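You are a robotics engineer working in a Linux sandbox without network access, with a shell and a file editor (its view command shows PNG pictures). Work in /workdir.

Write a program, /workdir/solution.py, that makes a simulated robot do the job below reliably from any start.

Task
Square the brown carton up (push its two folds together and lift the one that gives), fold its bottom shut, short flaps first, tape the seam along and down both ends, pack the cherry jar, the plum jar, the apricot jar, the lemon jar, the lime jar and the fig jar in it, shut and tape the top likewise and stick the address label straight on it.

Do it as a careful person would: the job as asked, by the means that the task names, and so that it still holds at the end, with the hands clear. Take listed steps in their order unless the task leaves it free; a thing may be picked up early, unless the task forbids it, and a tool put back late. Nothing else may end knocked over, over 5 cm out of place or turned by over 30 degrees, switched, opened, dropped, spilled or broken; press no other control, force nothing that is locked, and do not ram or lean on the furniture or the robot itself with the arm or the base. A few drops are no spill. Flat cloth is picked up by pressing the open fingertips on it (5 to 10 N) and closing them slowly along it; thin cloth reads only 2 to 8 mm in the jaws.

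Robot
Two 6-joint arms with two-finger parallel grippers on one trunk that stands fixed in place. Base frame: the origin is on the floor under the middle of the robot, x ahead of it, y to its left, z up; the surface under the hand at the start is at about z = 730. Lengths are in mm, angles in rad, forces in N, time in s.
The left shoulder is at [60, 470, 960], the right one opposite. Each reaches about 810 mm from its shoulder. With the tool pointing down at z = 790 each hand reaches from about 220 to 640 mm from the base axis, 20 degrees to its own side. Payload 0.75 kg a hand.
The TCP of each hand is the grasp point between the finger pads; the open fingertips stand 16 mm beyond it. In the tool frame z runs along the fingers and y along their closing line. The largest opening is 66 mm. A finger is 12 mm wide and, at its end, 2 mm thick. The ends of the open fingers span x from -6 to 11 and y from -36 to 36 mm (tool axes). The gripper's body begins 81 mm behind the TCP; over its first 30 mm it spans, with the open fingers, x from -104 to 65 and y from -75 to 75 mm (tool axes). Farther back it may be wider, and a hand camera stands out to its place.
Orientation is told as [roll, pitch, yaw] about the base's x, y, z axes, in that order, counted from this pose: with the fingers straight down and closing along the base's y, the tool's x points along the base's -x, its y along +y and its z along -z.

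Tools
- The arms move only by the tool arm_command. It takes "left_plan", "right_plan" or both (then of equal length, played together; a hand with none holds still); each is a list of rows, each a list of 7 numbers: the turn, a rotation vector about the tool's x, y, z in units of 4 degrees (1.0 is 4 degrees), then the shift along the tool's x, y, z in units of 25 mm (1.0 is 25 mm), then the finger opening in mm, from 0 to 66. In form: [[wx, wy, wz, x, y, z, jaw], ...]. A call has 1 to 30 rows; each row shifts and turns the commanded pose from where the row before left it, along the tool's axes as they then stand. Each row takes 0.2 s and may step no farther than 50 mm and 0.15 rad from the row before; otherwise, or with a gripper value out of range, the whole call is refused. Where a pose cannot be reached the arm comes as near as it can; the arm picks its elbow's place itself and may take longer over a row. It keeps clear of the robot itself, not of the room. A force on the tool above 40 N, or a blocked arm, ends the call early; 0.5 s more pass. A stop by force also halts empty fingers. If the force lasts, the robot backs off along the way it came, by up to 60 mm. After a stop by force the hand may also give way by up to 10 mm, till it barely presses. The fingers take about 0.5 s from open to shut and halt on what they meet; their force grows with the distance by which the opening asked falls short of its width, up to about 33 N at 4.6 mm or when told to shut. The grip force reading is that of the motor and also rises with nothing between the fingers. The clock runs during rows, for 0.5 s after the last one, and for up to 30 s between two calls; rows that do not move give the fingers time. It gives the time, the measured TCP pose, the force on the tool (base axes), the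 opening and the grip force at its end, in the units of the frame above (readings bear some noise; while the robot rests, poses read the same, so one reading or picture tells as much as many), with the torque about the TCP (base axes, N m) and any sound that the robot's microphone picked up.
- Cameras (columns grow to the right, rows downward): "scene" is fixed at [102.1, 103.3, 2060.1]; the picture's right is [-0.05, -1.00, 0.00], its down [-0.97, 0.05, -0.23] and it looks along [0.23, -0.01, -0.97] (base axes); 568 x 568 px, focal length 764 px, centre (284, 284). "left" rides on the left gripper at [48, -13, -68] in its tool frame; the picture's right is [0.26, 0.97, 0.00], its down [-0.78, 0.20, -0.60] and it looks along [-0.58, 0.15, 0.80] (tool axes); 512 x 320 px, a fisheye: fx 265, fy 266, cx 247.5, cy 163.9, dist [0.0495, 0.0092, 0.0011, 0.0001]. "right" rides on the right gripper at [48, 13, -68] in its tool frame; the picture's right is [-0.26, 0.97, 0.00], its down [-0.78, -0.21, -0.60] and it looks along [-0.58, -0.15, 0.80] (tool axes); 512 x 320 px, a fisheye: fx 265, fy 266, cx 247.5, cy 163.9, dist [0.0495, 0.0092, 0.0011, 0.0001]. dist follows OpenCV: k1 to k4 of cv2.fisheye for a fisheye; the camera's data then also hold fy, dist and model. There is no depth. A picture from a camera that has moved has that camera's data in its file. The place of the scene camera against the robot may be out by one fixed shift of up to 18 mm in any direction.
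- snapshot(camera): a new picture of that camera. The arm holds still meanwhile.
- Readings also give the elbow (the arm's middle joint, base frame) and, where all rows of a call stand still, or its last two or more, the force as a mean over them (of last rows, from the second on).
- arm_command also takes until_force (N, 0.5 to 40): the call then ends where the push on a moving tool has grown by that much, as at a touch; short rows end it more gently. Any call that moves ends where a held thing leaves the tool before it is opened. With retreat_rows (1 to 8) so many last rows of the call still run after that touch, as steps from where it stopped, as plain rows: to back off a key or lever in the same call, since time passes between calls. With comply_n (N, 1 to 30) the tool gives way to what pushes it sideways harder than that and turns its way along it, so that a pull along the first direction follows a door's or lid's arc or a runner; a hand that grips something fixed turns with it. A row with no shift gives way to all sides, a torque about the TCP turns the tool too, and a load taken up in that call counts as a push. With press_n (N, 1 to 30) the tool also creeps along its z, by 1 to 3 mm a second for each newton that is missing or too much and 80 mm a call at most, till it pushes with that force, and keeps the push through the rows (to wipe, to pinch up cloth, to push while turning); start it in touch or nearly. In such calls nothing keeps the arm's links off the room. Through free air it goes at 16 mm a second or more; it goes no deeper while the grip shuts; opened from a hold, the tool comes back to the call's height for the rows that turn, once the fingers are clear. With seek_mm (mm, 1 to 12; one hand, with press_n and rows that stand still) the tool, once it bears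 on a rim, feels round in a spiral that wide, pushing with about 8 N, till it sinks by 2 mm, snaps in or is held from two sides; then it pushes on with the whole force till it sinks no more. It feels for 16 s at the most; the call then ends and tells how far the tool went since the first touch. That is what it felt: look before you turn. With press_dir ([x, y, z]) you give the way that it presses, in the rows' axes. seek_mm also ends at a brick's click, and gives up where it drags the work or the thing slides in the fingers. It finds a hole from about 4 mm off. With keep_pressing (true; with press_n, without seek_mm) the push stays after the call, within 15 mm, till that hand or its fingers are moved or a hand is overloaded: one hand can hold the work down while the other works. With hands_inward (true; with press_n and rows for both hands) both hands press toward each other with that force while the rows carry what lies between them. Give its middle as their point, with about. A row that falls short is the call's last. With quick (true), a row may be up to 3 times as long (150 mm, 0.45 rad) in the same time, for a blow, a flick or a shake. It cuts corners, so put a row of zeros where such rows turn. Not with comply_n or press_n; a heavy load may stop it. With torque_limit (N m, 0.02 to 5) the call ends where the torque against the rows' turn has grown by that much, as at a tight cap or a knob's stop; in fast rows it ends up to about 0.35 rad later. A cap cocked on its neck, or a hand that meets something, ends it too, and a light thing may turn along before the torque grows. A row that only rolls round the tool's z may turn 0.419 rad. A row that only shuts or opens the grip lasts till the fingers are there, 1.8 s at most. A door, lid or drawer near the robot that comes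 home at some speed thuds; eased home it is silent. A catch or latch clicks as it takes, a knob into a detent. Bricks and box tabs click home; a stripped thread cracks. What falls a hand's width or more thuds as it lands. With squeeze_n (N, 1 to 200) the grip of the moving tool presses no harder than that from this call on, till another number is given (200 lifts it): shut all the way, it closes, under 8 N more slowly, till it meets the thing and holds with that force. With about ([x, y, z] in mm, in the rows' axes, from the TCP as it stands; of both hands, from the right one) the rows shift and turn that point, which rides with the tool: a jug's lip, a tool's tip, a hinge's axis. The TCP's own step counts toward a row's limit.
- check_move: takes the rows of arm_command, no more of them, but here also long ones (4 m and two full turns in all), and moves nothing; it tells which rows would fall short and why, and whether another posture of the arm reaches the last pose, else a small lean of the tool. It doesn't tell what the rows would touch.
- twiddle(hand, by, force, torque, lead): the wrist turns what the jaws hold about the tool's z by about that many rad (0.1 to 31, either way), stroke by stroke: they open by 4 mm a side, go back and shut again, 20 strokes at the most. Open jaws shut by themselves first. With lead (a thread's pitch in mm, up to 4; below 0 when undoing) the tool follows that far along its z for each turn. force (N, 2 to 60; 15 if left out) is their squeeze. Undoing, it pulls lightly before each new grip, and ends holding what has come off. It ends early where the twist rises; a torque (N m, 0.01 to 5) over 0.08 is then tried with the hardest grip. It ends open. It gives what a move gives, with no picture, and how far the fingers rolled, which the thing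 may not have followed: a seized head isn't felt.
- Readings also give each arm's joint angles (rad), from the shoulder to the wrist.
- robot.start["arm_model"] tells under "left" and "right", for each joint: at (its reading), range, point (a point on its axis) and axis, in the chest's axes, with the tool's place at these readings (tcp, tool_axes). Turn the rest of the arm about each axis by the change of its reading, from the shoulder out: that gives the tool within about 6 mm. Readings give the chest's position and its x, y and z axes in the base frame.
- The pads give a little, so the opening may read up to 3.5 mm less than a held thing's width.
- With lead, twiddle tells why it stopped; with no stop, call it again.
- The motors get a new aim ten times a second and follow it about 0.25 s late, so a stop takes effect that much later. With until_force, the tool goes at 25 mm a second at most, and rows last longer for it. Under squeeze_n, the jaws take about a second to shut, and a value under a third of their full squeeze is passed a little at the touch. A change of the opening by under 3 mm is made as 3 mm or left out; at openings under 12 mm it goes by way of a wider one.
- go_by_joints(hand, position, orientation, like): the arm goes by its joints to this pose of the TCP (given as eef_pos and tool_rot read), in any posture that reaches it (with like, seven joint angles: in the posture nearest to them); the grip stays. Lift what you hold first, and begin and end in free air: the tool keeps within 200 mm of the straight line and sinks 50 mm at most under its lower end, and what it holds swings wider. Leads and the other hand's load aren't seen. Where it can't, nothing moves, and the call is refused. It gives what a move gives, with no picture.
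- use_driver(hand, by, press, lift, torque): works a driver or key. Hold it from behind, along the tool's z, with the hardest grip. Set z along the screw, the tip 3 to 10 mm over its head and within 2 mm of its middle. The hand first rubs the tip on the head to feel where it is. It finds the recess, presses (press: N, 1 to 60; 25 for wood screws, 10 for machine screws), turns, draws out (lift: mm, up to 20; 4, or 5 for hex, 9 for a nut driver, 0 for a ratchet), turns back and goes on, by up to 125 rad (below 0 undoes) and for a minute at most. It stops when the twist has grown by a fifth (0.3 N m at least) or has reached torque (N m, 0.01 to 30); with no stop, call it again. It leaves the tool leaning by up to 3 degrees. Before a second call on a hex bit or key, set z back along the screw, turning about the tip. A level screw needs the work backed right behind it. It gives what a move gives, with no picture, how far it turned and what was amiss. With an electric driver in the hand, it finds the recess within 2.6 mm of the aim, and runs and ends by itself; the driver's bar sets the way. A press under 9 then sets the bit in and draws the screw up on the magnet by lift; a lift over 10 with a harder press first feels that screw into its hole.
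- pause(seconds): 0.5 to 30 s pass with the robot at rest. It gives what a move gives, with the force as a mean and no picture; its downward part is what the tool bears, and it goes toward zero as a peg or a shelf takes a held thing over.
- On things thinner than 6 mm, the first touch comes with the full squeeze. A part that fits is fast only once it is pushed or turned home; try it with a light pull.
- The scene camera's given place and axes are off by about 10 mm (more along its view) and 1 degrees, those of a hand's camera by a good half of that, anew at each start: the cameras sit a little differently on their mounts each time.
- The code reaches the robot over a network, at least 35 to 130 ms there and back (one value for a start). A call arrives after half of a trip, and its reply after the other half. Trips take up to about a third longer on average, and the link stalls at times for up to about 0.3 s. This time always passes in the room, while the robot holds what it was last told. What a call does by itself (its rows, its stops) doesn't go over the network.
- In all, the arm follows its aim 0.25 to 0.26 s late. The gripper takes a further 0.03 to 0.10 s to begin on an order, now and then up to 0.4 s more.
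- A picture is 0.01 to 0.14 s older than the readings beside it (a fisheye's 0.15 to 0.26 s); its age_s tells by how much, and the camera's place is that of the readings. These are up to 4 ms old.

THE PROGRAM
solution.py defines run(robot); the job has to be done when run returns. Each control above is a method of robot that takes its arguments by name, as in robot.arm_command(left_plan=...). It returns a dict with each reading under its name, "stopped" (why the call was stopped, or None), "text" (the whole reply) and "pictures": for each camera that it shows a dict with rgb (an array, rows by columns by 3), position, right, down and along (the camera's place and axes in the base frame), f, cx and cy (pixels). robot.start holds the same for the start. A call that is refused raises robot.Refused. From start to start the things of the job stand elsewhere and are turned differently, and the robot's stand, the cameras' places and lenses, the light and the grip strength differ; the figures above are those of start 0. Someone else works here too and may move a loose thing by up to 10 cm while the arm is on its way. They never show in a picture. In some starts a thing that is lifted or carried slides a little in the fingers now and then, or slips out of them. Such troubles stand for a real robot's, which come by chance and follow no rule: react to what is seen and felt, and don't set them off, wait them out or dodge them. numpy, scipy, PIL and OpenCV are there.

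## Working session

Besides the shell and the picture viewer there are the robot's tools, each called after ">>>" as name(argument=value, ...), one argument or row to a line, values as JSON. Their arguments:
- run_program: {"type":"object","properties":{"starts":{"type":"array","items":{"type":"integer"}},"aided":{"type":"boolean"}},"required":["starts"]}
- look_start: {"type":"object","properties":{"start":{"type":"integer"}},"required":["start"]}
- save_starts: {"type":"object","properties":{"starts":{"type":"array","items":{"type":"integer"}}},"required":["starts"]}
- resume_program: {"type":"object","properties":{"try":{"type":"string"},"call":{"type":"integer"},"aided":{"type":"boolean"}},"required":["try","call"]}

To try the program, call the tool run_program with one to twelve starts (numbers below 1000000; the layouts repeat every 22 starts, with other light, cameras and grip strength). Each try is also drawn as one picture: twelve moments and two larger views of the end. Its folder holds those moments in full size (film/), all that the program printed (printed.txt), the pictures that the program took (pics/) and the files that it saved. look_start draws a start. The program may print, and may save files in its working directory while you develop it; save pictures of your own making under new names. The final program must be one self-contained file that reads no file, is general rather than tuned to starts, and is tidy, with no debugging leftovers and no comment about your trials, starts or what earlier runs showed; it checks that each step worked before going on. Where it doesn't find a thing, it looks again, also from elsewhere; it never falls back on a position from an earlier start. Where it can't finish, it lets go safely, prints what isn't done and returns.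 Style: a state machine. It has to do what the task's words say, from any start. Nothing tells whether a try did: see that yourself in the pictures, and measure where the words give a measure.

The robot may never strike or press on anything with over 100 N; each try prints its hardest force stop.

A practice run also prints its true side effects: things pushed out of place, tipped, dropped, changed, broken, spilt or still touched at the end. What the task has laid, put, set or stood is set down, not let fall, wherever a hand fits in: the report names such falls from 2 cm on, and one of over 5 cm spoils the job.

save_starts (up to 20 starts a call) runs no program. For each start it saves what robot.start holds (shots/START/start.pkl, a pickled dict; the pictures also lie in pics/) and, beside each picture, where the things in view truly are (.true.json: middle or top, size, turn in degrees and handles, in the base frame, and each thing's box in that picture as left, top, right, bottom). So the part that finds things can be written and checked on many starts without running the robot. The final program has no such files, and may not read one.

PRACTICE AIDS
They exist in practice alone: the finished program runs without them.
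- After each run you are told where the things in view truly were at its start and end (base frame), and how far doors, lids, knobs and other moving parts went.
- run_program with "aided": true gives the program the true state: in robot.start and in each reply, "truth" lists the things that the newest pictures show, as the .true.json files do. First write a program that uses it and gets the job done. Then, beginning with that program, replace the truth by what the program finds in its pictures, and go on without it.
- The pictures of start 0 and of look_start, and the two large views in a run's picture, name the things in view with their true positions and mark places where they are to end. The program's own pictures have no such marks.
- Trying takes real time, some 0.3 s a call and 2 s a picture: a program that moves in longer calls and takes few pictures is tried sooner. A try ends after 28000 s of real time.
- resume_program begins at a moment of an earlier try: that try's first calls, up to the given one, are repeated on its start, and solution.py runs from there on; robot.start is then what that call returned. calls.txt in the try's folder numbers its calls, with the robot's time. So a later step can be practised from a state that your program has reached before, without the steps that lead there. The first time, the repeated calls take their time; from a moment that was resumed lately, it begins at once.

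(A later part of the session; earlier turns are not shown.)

View /workdir/v/a.png

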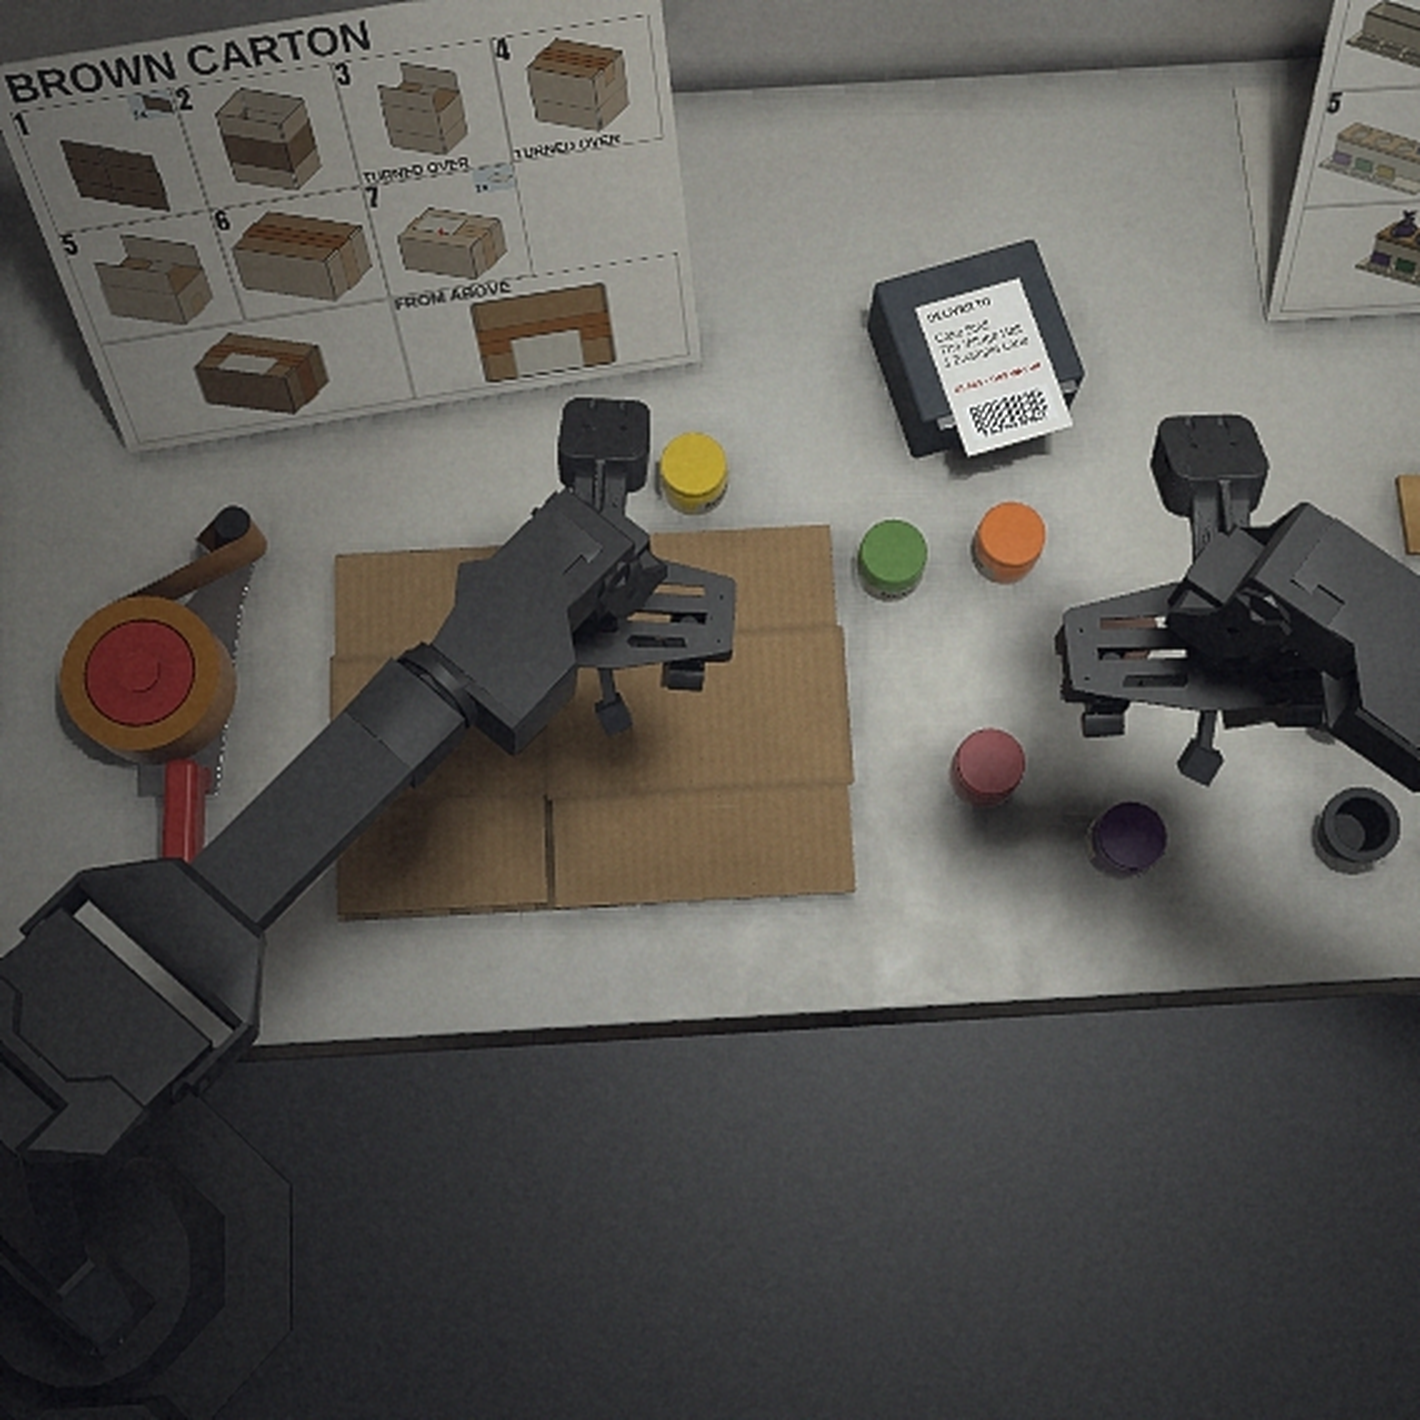

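View /workdir/v/b.png

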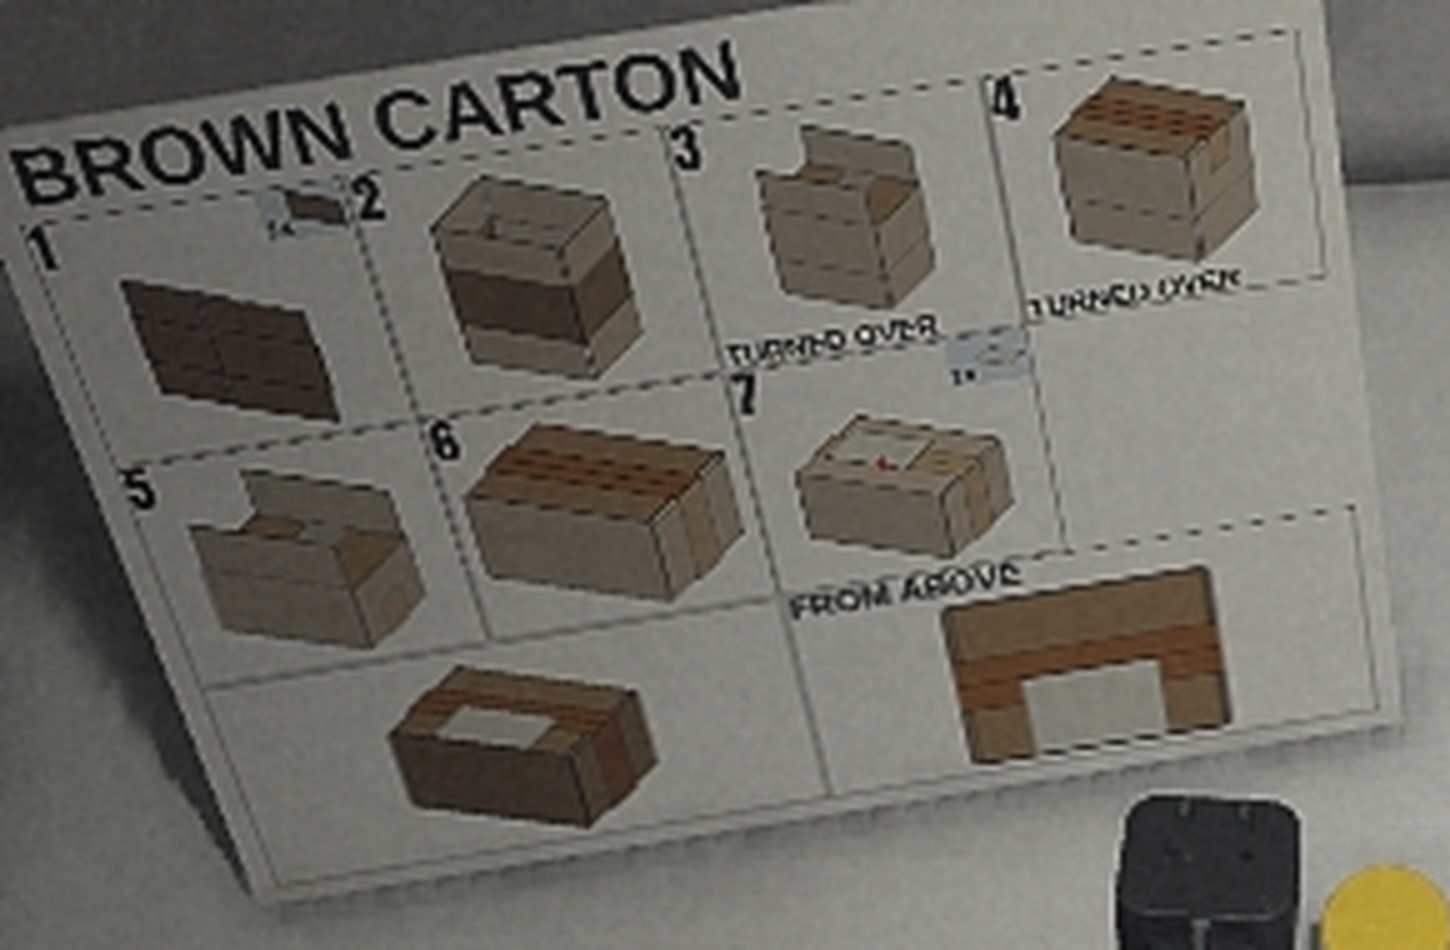

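View /workdir/v/m0.png

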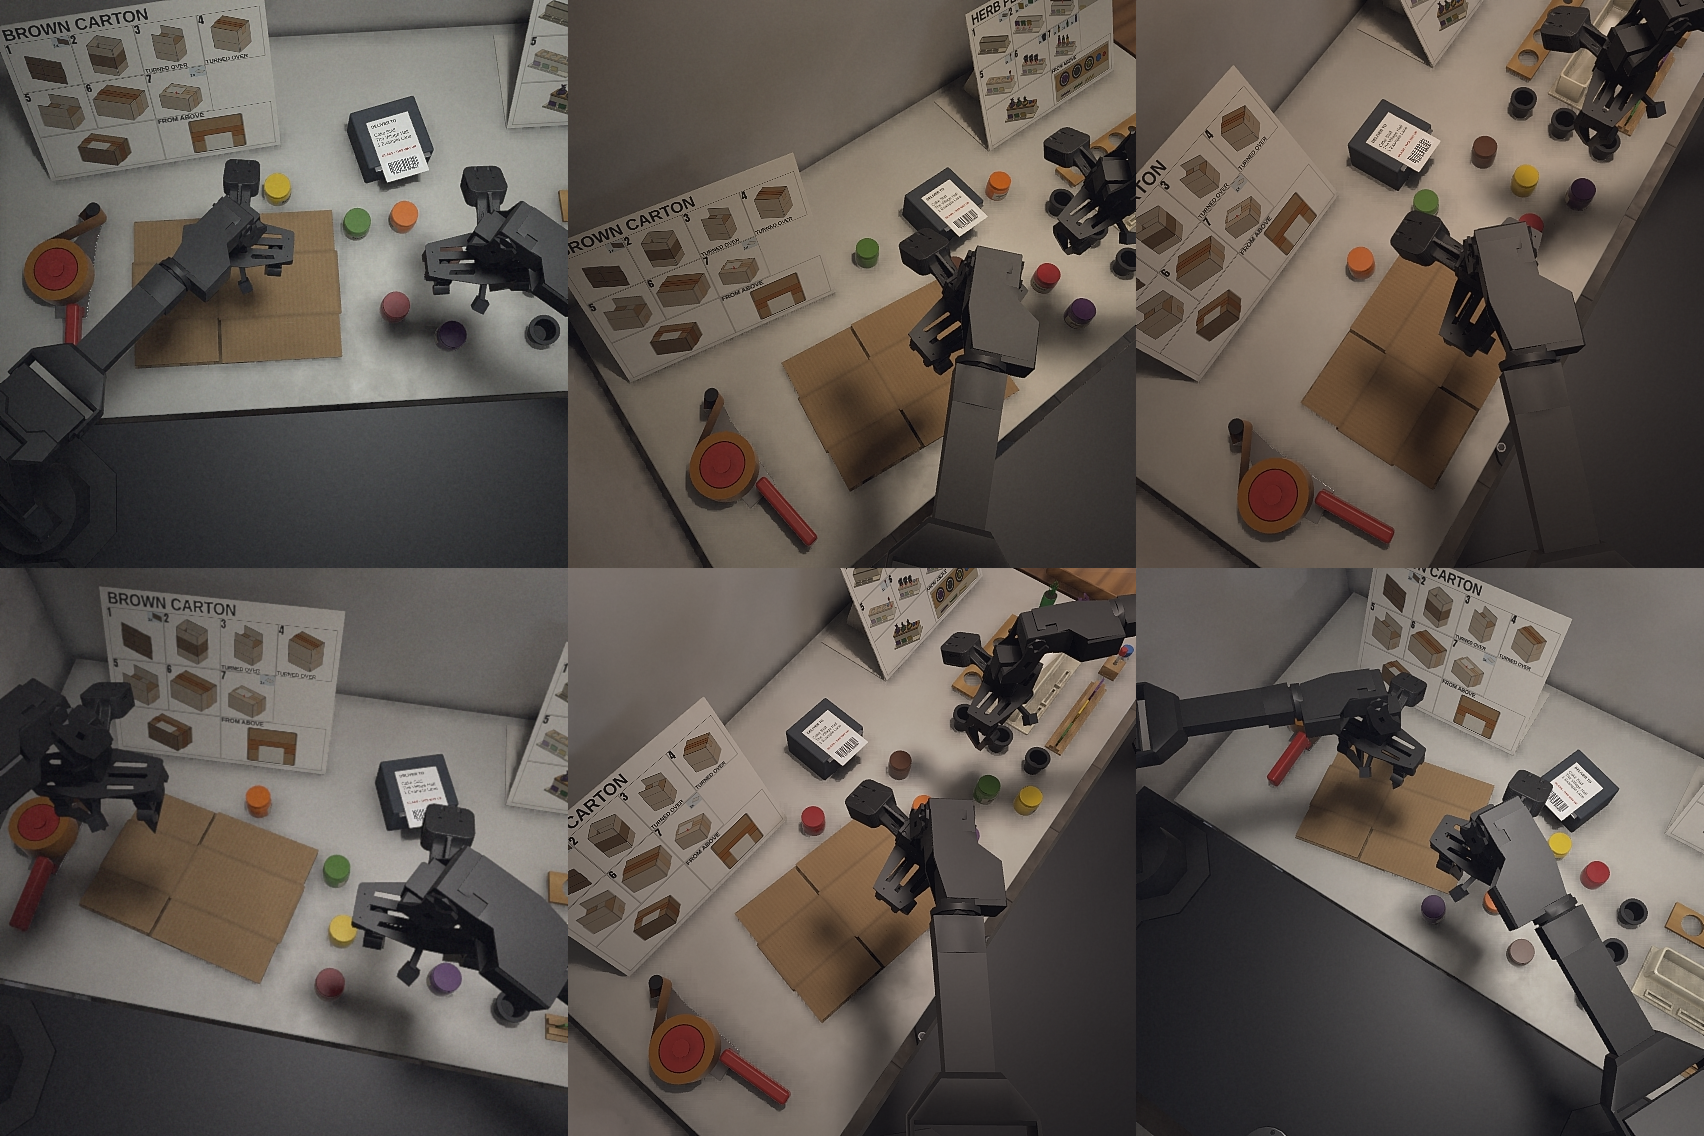

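```bash
cd /workdir; python3 -c "
import json,pickle,numpy as np
names=set()
for s in range(22):
    T={}
    for c in ('scene','left','right'):
        for x in json.load(open(f'shots/{s}/pics/000_{c}.true.json'))['things']:
            T[x['name']]=x; names.add(x['name'])
    st=pickle.load(open(f'shots/{s}/start.pkl','rb'))
    print('==',s,'cam',st['pictures']['scene']['position'],st['pictures']['scene']['f'],st['pictures']['scene']['rgb'].shape,'L',st['left_eef_pos'],'R',st['right_eef_pos'],st['chest position'])
    print('  inside',T['brown carton inside']['top'],T['brown carton inside']['size'],T['brown carton inside']['yaw'],' label',T.get('address label',{}).get('centre'),T.get('address label',{}).get('yaw'),T.get('address label',{}).get('size'))
    print('  jars',[(k[:3],v['centre'][:2]) for k,v in T.items() if 'jar' in k], set(tuple(v['size']) for k,v in T.items() if 'jar' in k))
    for k,v in T.items():
        if 'wall' in k: print('    ',k,v['centre'],v['pivot'],v['axis'],v['now'])
print(names)
"
```

```text
== 0 cam [ 102.1  103.3 2060.1] 764.5 (568, 568, 3) L [387.1, 156.9, 960.5] R [323.8, -144.1, 1048.4] [-0.0, 0.1, 959.9]
  inside [357.0, 255.0, 808.0] [198.0, 138.0] -90.0  label [624.0, -114.0, 805.0] -76.0 [76.0, 114.0, 0.0]
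  jars [('che', [352.0, -91.0]), ('plu', [296.0, -181.0]), ('apr', [512.0, -121.0]), ('lem', [577.0, 97.0]), ('lim', [504.0, -38.0]), ('fig', [438.0, -191.0])] {(48.0, 48.0, 46.0)}
     brown carton back wall [406.0, 105.0, 741.0] [406.0, 0.0, 739.0] [-1.0, 0.0, 0.0] 178.0
     brown carton right wall [406.0, 75.0, 734.0] [406.0, 150.0, 733.0] [-1.0, 0.0, 0.0] 2.0
     brown carton left wall [407.0, 285.0, 738.0] [407.0, 210.0, 739.0] [-1.0, 0.0, 0.0] 2.0
== 1 cam [ 191.8  429.8 1751.6] 562.9 (568, 568, 3) L [314.0, 165.0, 1059.8] R [335.6, -112.1, 1033.8] [0.0, 0.0, 960.0]
  inside [354.0, 252.0, 808.0] [198.0, 138.0] -98.0  label [583.0, -122.0, 805.0] -90.0 [76.0, 114.0, 0.0]
  jars [('che', [369.0, -183.0]), ('plu', [276.0, -180.0]), ('apr', [588.0, -264.0]), ('lem', [346.0, -39.0]), ('lim', [628.0, 62.0]), ('fig', [490.0, -48.0])] {(48.0, 48.0, 46.0)}
     brown carton back wall [383.0, 97.0, 741.0] [369.0, -7.0, 739.0] [-0.99, 0.14, 0.0] 178.0
     brown carton right wall [379.0, 67.0, 734.0] [389.0, 141.0, 733.0] [-0.99, 0.14, 0.0] 2.0
     brown carton left wall [407.0, 275.0, 738.0] [397.0, 201.0, 739.0] [-0.99, 0.14, 0.0] 2.0
== 2 cam [ 288.1  359.4 1715.1] 552.9 (568, 568, 3) L [317.3, 157.6, 1046.6] R [316.4, -158.8, 1042.4] [0.1, 0.2, 960.0]
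  inside [330.0, 270.0, 808.0] [198.0, 138.0] -90.0  label [610.0, -110.0, 805.0] -90.0 [76.0, 114.0, 0.0]
  jars [('che', [335.0, -103.0]), ('plu', [287.0, -218.0]), ('apr', [558.0, 114.0]), ('lem', [389.0, -187.0]), ('lim', [520.0, -44.0]), ('fig', [485.0, -200.0])] {(48.0, 48.0, 46.0)}
     brown carton back wall [380.0, 120.0, 741.0] [380.0, 15.0, 739.0] [-1.0, 0.0, 0.0] 178.0
     brown carton right wall [380.0, 90.0, 734.0] [380.0, 165.0, 733.0] [-1.0, 0.0, 0.0] 2.0
== 3 cam [  99.3   42.6 1674.8] 542.6 (568, 568, 3) L [379.4, 292.9, 1047.8] R [279.2, -77.9, 1050.3] [-0.0, -0.1, 960.0]
  inside [398.0, 341.0, 808.0] [198.0, 138.0] -103.0  label [626.0, -113.0, 805.0] -71.0 [76.0, 114.0, 0.0]
  jars [('che', [279.0, 0.0]), ('plu', [320.0, -181.0]), ('apr', [592.0, 182.0]), ('lem', [371.0, -8.0]), ('lim', [478.0, 18.0]), ('fig', [509.0, -189.0])] {(48.0, 48.0, 46.0)}
     brown carton back wall [413.0, 184.0, 741.0] [390.0, 81.0, 739.0] [-0.98, 0.22, 0.0] 178.0
     brown carton left wall [453.0, 359.0, 738.0] [436.0, 286.0, 739.0] [-0.98, 0.22, 0.0] 2.0
     brown carton right wall [406.0, 154.0, 734.0] [423.0, 228.0, 733.0] [-0.98, 0.22, 0.0] 2.0
== 4 cam [ 258.6  367.  1701.2] 512.4 (568, 568, 3) L [326.3, 138.1, 1024.8] R [379.0, -177.0, 981.9] [0.1, -0.1, 959.8]
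  inside [388.0, 233.0, 808.0] [198.0, 138.0] -102.0  label [647.0, -99.0, 805.0] -96.0 [76.0, 114.0, 0.0]
  jars [('che', [581.0, 57.0]), ('plu', [317.0, -96.0]), ('apr', [421.0, -97.0]), ('lem', [261.0, -246.0]), ('lim', [342.0, -216.0]), ('fig', [519.0, -154.0])] {(48.0, 48.0, 46.0)}
     brown carton back wall [405.0, 76.0, 741.0] [383.0, -27.0, 739.0] [-0.98, 0.21, 0.0] 178.0
     brown carton right wall [399.0, 46.0, 734.0] [414.0, 120.0, 733.0] [-0.98, 0.21, 0.0] 2.0
== 5 cam [  68.1 -120.5 1725.6] 509.9 (568, 568, 3) L [385.4, 162.2, 976.5] R [278.6, -81.5, 1068.5] [-0.2, -0.1, 960.1]
  inside [364.0, 241.0, 808.0] [198.0, 138.0] -80.0  label [622.0, -117.0, 805.0] -110.0 [76.0, 114.0, 0.0]
  jars [('che', [510.0, -243.0]), ('plu', [281.0, -6.0]), ('apr', [359.0, -101.0]), ('lem', [526.0, -153.0]), ('lim', [482.0, -50.0]), ('fig', [296.0, -190.0])] {(48.0, 48.0, 46.0)}
     brown carton back wall [439.0, 102.0, 741.0] [458.0, -1.0, 739.0] [-0.98, -0.18, 0.0] 178.0
     brown carton left wall [407.0, 279.0, 738.0] [420.0, 206.0, 739.0] [-0.98, -0.18, 0.0] 2.0
== 6 cam [  78.   149.9 1692.7] 587.7 (568, 568, 3) L [408.9, 261.3, 1039.1] R [277.0, -85.7, 1053.0] [0.2, -0.1, 959.9]
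  inside [330.0, 270.0, 808.0] [198.0, 138.0] -90.0  label [610.0, -110.0, 805.0] -90.0 [76.0, 114.0, 0.0]
  jars [('che', [316.0, -30.0]), ('plu', [555.0, 76.0]), ('apr', [405.0, -60.0]), ('lem', [480.0, -29.0]), ('lim', [556.0, 176.0]), ('fig', [315.0, -118.0])] {(48.0, 48.0, 46.0)}
     brown carton left wall [380.0, 300.0, 738.0] [380.0, 225.0, 739.0] [-1.0, 0.0, 0.0] 2.0
     brown carton back wall [380.0, 120.0, 741.0] [380.0, 15.0, 739.0] [-1.0, 0.0, 0.0] 178.0
     brown carton right wall [380.0, 90.0, 734.0] [380.0, 165.0, 733.0] [-1.0, 0.0, 0.0] 2.0
== 7 cam [ 226.4 -237.9 1672. ] 512.8 (568, 568, 3) L [383.9, 165.9, 972.4] R [269.4, -107.4, 1067.2] [0.0, -0.0, 960.0]
  inside [338.0, 264.0, 808.0] [198.0, 138.0] -115.0  label [629.0, -173.0, 805.0] -81.0 [76.0, 114.0, 0.0]
  jars [('che', [342.0, -253.0]), ('plu', [524.0, -87.0]), ('apr', [569.0, 183.0]), ('lem', [442.0, -199.0]), ('lim', [577.0, -4.0]), ('fig', [388.0, -88.0])] {(48.0, 48.0, 46.0)}
     brown carton back wall [320.0, 107.0, 741.0] [275.0, 12.0, 739.0] [-0.91, 0.42, 0.0] 178.0
     brown carton left wall [396.0, 270.0, 738.0] [364.0, 202.0, 739.0] [-0.91, 0.42, 0.0] 2.0
     brown carton right wall [307.0, 80.0, 734.0] [339.0, 148.0, 733.0] [-0.91, 0.42, 0.0] 2.0
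== 8 cam [  31.8  166.5 1714.7] 527.2 (568, 568, 3) L [351.1, 227.9, 1049.6] R [339.6, -99.4, 1017.2] [-0.0, 0.0, 960.1]
  inside [346.0, 296.0, 808.0] [198.0, 138.0] -106.0  label [602.0, -122.0, 805.0] -88.0 [76.0, 114.0, 0.0]
  jars [('che', [576.0, 150.0]), ('plu', [519.0, -121.0]), ('apr', [414.0, -29.0]), ('lem', [411.0, -123.0]), ('lim', [584.0, 13.0]), ('fig', [395.0, -215.0])] {(48.0, 48.0, 46.0)}
     brown carton back wall [352.0, 138.0, 741.0] [324.0, 37.0, 739.0] [-0.96, 0.28, 0.0] 178.0
     brown carton left wall [402.0, 311.0, 738.0] [381.0, 239.0, 739.0] [-0.96, 0.28, 0.0] 2.0
     brown carton right wall [344.0, 109.0, 734.0] [365.0, 181.0, 733.0] [-0.96, 0.28, 0.0] 2.0
== 9 cam [  70.3   54.7 1694.5] 579.7 (568, 568, 3) L [307.3, 177.5, 1065.4] R [329.9, -129.2, 1013.9] [-0.0, 0.1, 960.1]
  inside [269.0, 248.0, 808.0] [198.0, 138.0] -92.0  label [549.0, -195.0, 805.0] -78.0 [76.0, 114.0, 0.0]
  jars [('che', [307.0, -33.0]), ('plu', [582.0, 7.0]), ('apr', [467.0, -52.0]), ('lem', [431.0, -196.0]), ('lim', [571.0, 174.0]), ('fig', [326.0, -169.0])] {(48.0, 48.0, 46.0)}
     brown carton back wall [313.0, 96.0, 741.0] [310.0, -9.0, 739.0] [-1.0, 0.03, 0.0] 178.0
     brown carton left wall [319.0, 276.0, 738.0] [317.0, 201.0, 739.0] [-1.0, 0.03, 0.0] 2.0
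     brown carton right wall [312.0, 66.0, 734.0] [315.0, 141.0, 733.0] [-1.0, 0.03, 0.0] 2.0
== 10 cam [ -52.5    9.4 2046.4] 780.3 (568, 568, 3) L [370.5, 193.5, 1013.8] R [390.7, -148.2, 967.9] [-0.1, -0.0, 959.9]
  inside [330.0, 270.0, 808.0] [198.0, 138.0] -90.0  label [610.0, -110.0, 805.0] -90.0 [76.0, 114.0, 0.0]
  jars [('che', [553.0, 51.0]), ('plu', [336.0, -229.0]), ('apr', [469.0, -48.0]), ('lem', [284.0, -156.0]), ('lim', [496.0, -193.0]), ('fig', [556.0, 153.0])] {(48.0, 48.0, 46.0)}
     brown carton back wall [380.0, 120.0, 741.0] [380.0, 15.0, 739.0] [-1.0, 0.0, 0.0] 178.0
     brown carton left wall [380.0, 300.0, 738.0] [380.0, 225.0, 739.0] [-1.0, 0.0, 0.0] 2.0
     brown carton right wall [380.0, 90.0, 734.0] [380.0, 165.0, 733.0] [-1.0, 0.0, 0.0] 2.0
== 11 cam [ 303.   197.9 1739.1] 473.1 (568, 568, 3) L [270.7, 105.7, 1061.2] R [315.8, -160.4, 1038.6] [0.0, -0.1, 959.9]
  inside [385.0, 246.0, 808.0] [198.0, 138.0] -107.0  label [625.0, -188.0, 805.0] -87.0 [76.0, 114.0, 0.0]
  jars [('che', [319.0, -229.0]), ('plu', [434.0, -59.0]), ('apr', [450.0, -246.0]), ('lem', [351.0, -125.0]), ('lim', [520.0, -129.0]), ('fig', [620.0, 127.0])] {(48.0, 48.0, 46.0)}
     brown carton back wall [387.0, 88.0, 741.0] [356.0, -12.0, 739.0] [-0.95, 0.3, 0.0] 178.0
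     brown carton right wall [378.0, 59.0, 734.0] [401.0, 131.0, 733.0] [-0.95, 0.3, 0.0] 2.0
== 12 cam [ 122.9  255.7 1714.8] 525.4 (568, 568, 3) L [422.8, 223.5, 978.8] R [341.2, -94.9, 1026.7] [0.0, 0.1, 959.9]
  inside [330.0, 270.0, 808.0] [198.0, 138.0] -90.0  label [610.0, -110.0, 805.0] -90.0 [76.0, 114.0, 0.0]
  jars [('che', [289.0, -95.0]), ('plu', [324.0, -228.0]), ('apr', [552.0, 14.0]), ('lem', [362.0, -156.0]), ('lim', [571.0, 153.0]), ('fig', [569.0, -225.0])] {(48.0, 48.0, 46.0)}
     brown carton left wall [380.0, 300.0, 738.0] [380.0, 225.0, 739.0] [-1.0, 0.0, 0.0] 2.0
     brown carton back wall [380.0, 120.0, 741.0] [380.0, 15.0, 739.0] [-1.0, 0.0, 0.0] 178.0
     brown carton right wall [380.0, 90.0, 734.0] [380.0, 165.0, 733.0] [-1.0, 0.0, 0.0] 2.0
== 13 cam [  43.   200.8 1704.8] 571.9 (568, 568, 3) L [330.4, 127.1, 1037.7] R [268.3, -109.7, 1062.9] [0.2, -0.1, 960.0]
  inside [240.0, 233.0, 808.0] [198.0, 138.0] -82.0  label [634.0, -125.0, 805.0] -107.0 [76.0, 114.0, 0.0]
  jars [('che', [287.0, -92.0]), ('plu', [339.0, -185.0]), ('apr', [406.0, -69.0]), ('lem', [579.0, 24.0]), ('lim', [488.0, -61.0]), ('fig', [452.0, -171.0])] {(48.0, 48.0, 46.0)}
     brown carton back wall [309.0, 91.0, 741.0] [323.0, -13.0, 739.0] [-0.99, -0.13, 0.0] 178.0
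     brown carton left wall [285.0, 270.0, 738.0] [295.0, 195.0, 739.0] [-0.99, -0.13, 0.0] 2.0
== 14 cam [ -500.5 -1780.5  2164. ] 780.3 (568, 568, 3) L [368.9, 197.3, 1041.5] R [347.9, -690.1, 1002.9] [0.0, 0.2, 959.8]
  inside [431.0, 351.0, 808.0] [198.0, 138.0] -128.0  label [640.0, -84.0, 805.0] -81.0 [76.0, 114.0, 0.0]
  jars [('che', [359.0, -1.0]), ('plu', [496.0, -199.0]), ('apr', [432.0, -75.0]), ('lem', [354.0, -158.0]), ('lim', [453.0, 20.0]), ('fig', [531.0, -53.0])] {(48.0, 48.0, 46.0)}
     brown carton back wall [379.0, 202.0, 741.0] [314.0, 119.0, 739.0] [-0.79, 0.61, 0.0] 178.0
== 15 cam [ 100.6   84.  1697.6] 693.9 (568, 568, 3) L [379.2, 228.5, 996.8] R [342.6, -88.3, 985.2] [0.1, 0.1, 959.8]
  inside [373.0, 298.0, 808.0] [198.0, 138.0] -126.0  label [623.0, -150.0, 805.0] -105.0 [76.0, 114.0, 0.0]
  jars [('che', [389.0, -121.0]), ('plu', [480.0, -177.0]), ('apr', [559.0, 98.0]), ('lem', [285.0, -128.0]), ('lim', [556.0, 7.0]), ('fig', [423.0, -25.0])] {(48.0, 48.0, 46.0)}
     brown carton left wall [431.0, 293.0, 738.0] [386.0, 233.0, 739.0] [-0.81, 0.59, 0.0] 2.0
     brown carton back wall [324.0, 148.0, 741.0] [262.0, 64.0, 739.0] [-0.81, 0.59, 0.0] 178.0
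== 16 cam [ 259.3  220.7 1705.3] 494.6 (568, 568, 3) L [333.4, 119.0, 996.8] R [376.9, -180.3, 981.2] [-0.1, -0.1, 960.1]
  inside [384.0, 273.0, 808.0] [198.0, 138.0] -112.0  label [580.0, -158.0, 805.0] -87.0 [76.0, 114.0, 0.0]
  jars [('che', [262.0, -59.0]), ('plu', [493.0, -30.0]), ('apr', [461.0, -181.0]), ('lem', [383.0, -252.0]), ('lim', [597.0, 31.0]), ('fig', [366.0, -122.0])] {(48.0, 48.0, 46.0)}
     brown carton back wall [375.0, 115.0, 741.0] [336.0, 18.0, 739.0] [-0.93, 0.37, 0.0] 178.0
     brown carton right wall [364.0, 87.0, 734.0] [391.0, 157.0, 733.0] [-0.93, 0.37, 0.0] 2.0
== 17 cam [ 255.3  -33.3 1776.5] 484.7 (568, 568, 3) L [386.3, 159.0, 979.6] R [332.1, -122.6, 1006.7] [0.1, 0.1, 959.9]
  inside [340.0, 272.0, 808.0] [198.0, 138.0] -110.0  label [571.0, -32.0, 805.0] -90.0 [76.0, 114.0, 0.0]
  jars [('che', [418.0, -88.0]), ('plu', [543.0, -253.0]), ('apr', [280.0, -159.0]), ('lem', [325.0, -53.0]), ('lim', [574.0, 104.0]), ('fig', [414.0, -245.0])] {(48.0, 48.0, 46.0)}
     brown carton back wall [335.0, 114.0, 741.0] [300.0, 15.0, 739.0] [-0.94, 0.34, 0.0] 178.0
     brown carton right wall [325.0, 85.0, 734.0] [351.0, 156.0, 733.0] [-0.94, 0.34, 0.0] 2.0
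     brown carton left wall [397.0, 283.0, 738.0] [371.0, 212.0, 739.0] [-0.94, 0.34, 0.0] 2.0
== 18 cam [ -99.3   31.4 2067.2] 780.3 (568, 568, 3) L [368.3, 198.1, 991.1] R [332.8, -121.6, 1000.0] [0.0, 0.1, 959.9]
  inside [330.0, 270.0, 808.0] [198.0, 138.0] -90.0  label [610.0, -110.0, 805.0] -90.0 [76.0, 114.0, 0.0]
  jars [('che', [584.0, -3.0]), ('plu', [468.0, -208.0]), ('apr', [565.0, 170.0]), ('lem', [396.0, -168.0]), ('lim', [400.0, -88.0]), ('fig', [252.0, -159.0])] {(48.0, 48.0, 46.0)}
     brown carton back wall [380.0, 120.0, 741.0] [380.0, 15.0, 739.0] [-1.0, 0.0, 0.0] 178.0
     brown carton left wall [380.0, 300.0, 738.0] [380.0, 225.0, 739.0] [-1.0, 0.0, 0.0] 2.0
     brown carton right wall [380.0, 90.0, 734.0] [380.0, 165.0, 733.0] [-1.0, 0.0, 0.0] 2.0
== 19 cam [  62.9  203.5 1703.5] 627.5 (568, 568, 3) L [419.8, 219.5, 974.3] R [266.5, -115.5, 1066.7] [0.2, 0.1, 960.0]
  inside [330.0, 270.0, 808.0] [198.0, 138.0] -90.0  label [610.0, -110.0, 805.0] -90.0 [76.0, 114.0, 0.0]
  jars [('che', [300.0, -108.0]), ('plu', [393.0, -59.0]), ('apr', [550.0, 119.0]), ('lem', [487.0, -130.0]), ('lim', [436.0, -221.0]), ('fig', [579.0, 29.0])] {(48.0, 48.0, 46.0)}
     brown carton left wall [380.0, 300.0, 738.0] [380.0, 225.0, 739.0] [-1.0, 0.0, 0.0] 2.0
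     brown carton back wall [380.0, 120.0, 741.0] [380.0, 15.0, 739.0] [-1.0, 0.0, 0.0] 178.0
== 20 cam [ 203.7 -244.1 1705.8] 554.3 (568, 568, 3) L [318.1, 155.8, 1027.1] R [405.1, -101.6, 960.6] [-0.0, -0.0, 960.0]
  inside [330.0, 270.0, 808.0] [198.0, 138.0] -90.0  label [610.0, -110.0, 805.0] -90.0 [76.0, 114.0, 0.0]
  jars [('che', [564.0, 21.0]), ('plu', [357.0, -172.0]), ('apr', [513.0, -232.0]), ('lem', [426.0, -59.0]), ('lim', [589.0, 105.0]), ('fig', [326.0, -69.0])] {(48.0, 48.0, 46.0)}
     brown carton back wall [380.0, 120.0, 741.0] [380.0, 15.0, 739.0] [-1.0, 0.0, 0.0] 178.0
     brown carton right wall [380.0, 90.0, 734.0] [380.0, 165.0, 733.0] [-1.0, 0.0, 0.0] 2.0
== 21 cam [ 263.   388.4 1739.2] 492.2 (568, 568, 3) L [332.9, 333.9, 1029.1] R [347.2, -68.4, 1022.0] [0.1, 0.2, 960.1]
  inside [401.0, 392.0, 808.0] [198.0, 138.0] -74.0  label [639.0, 68.0, 805.0] -109.0 [76.0, 114.0, 0.0]
  jars [('che', [667.0, 264.0]), ('plu', [319.0, -48.0]), ('apr', [450.0, 70.0]), ('lem', [429.0, -90.0]), ('lim', [531.0, 67.0]), ('fig', [526.0, -95.0])] {(48.0, 48.0, 46.0)}
     brown carton left wall [441.0, 435.0, 738.0] [461.0, 362.0, 739.0] [-0.96, -0.27, 0.0] 2.0
     brown carton back wall [489.0, 261.0, 741.0] [517.0, 160.0, 739.0] [-0.96, -0.27, 0.0] 178.0
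{'brown carton front bottom flap', 'brown carton back wall', 'brown carton back bottom flap', 'brown carton left wall', 'fig jar', 'brown carton right wall', 'brown carton inside', 'apricot jar', 'planter trough', 'dipstick block', 'dipstick', 'brown carton left bottom flap', 'basil name plate', 'chives seedling', 'growing cup', 'address label', 'brown carton front top flap', 'plum jar', 'brown carton left top flap', 'lime jar', 'brown carton back top flap', 'label feeder', 'brown carton right bottom flap', 'lemon jar', 'cherry jar', 'brown carton right top flap'}
```

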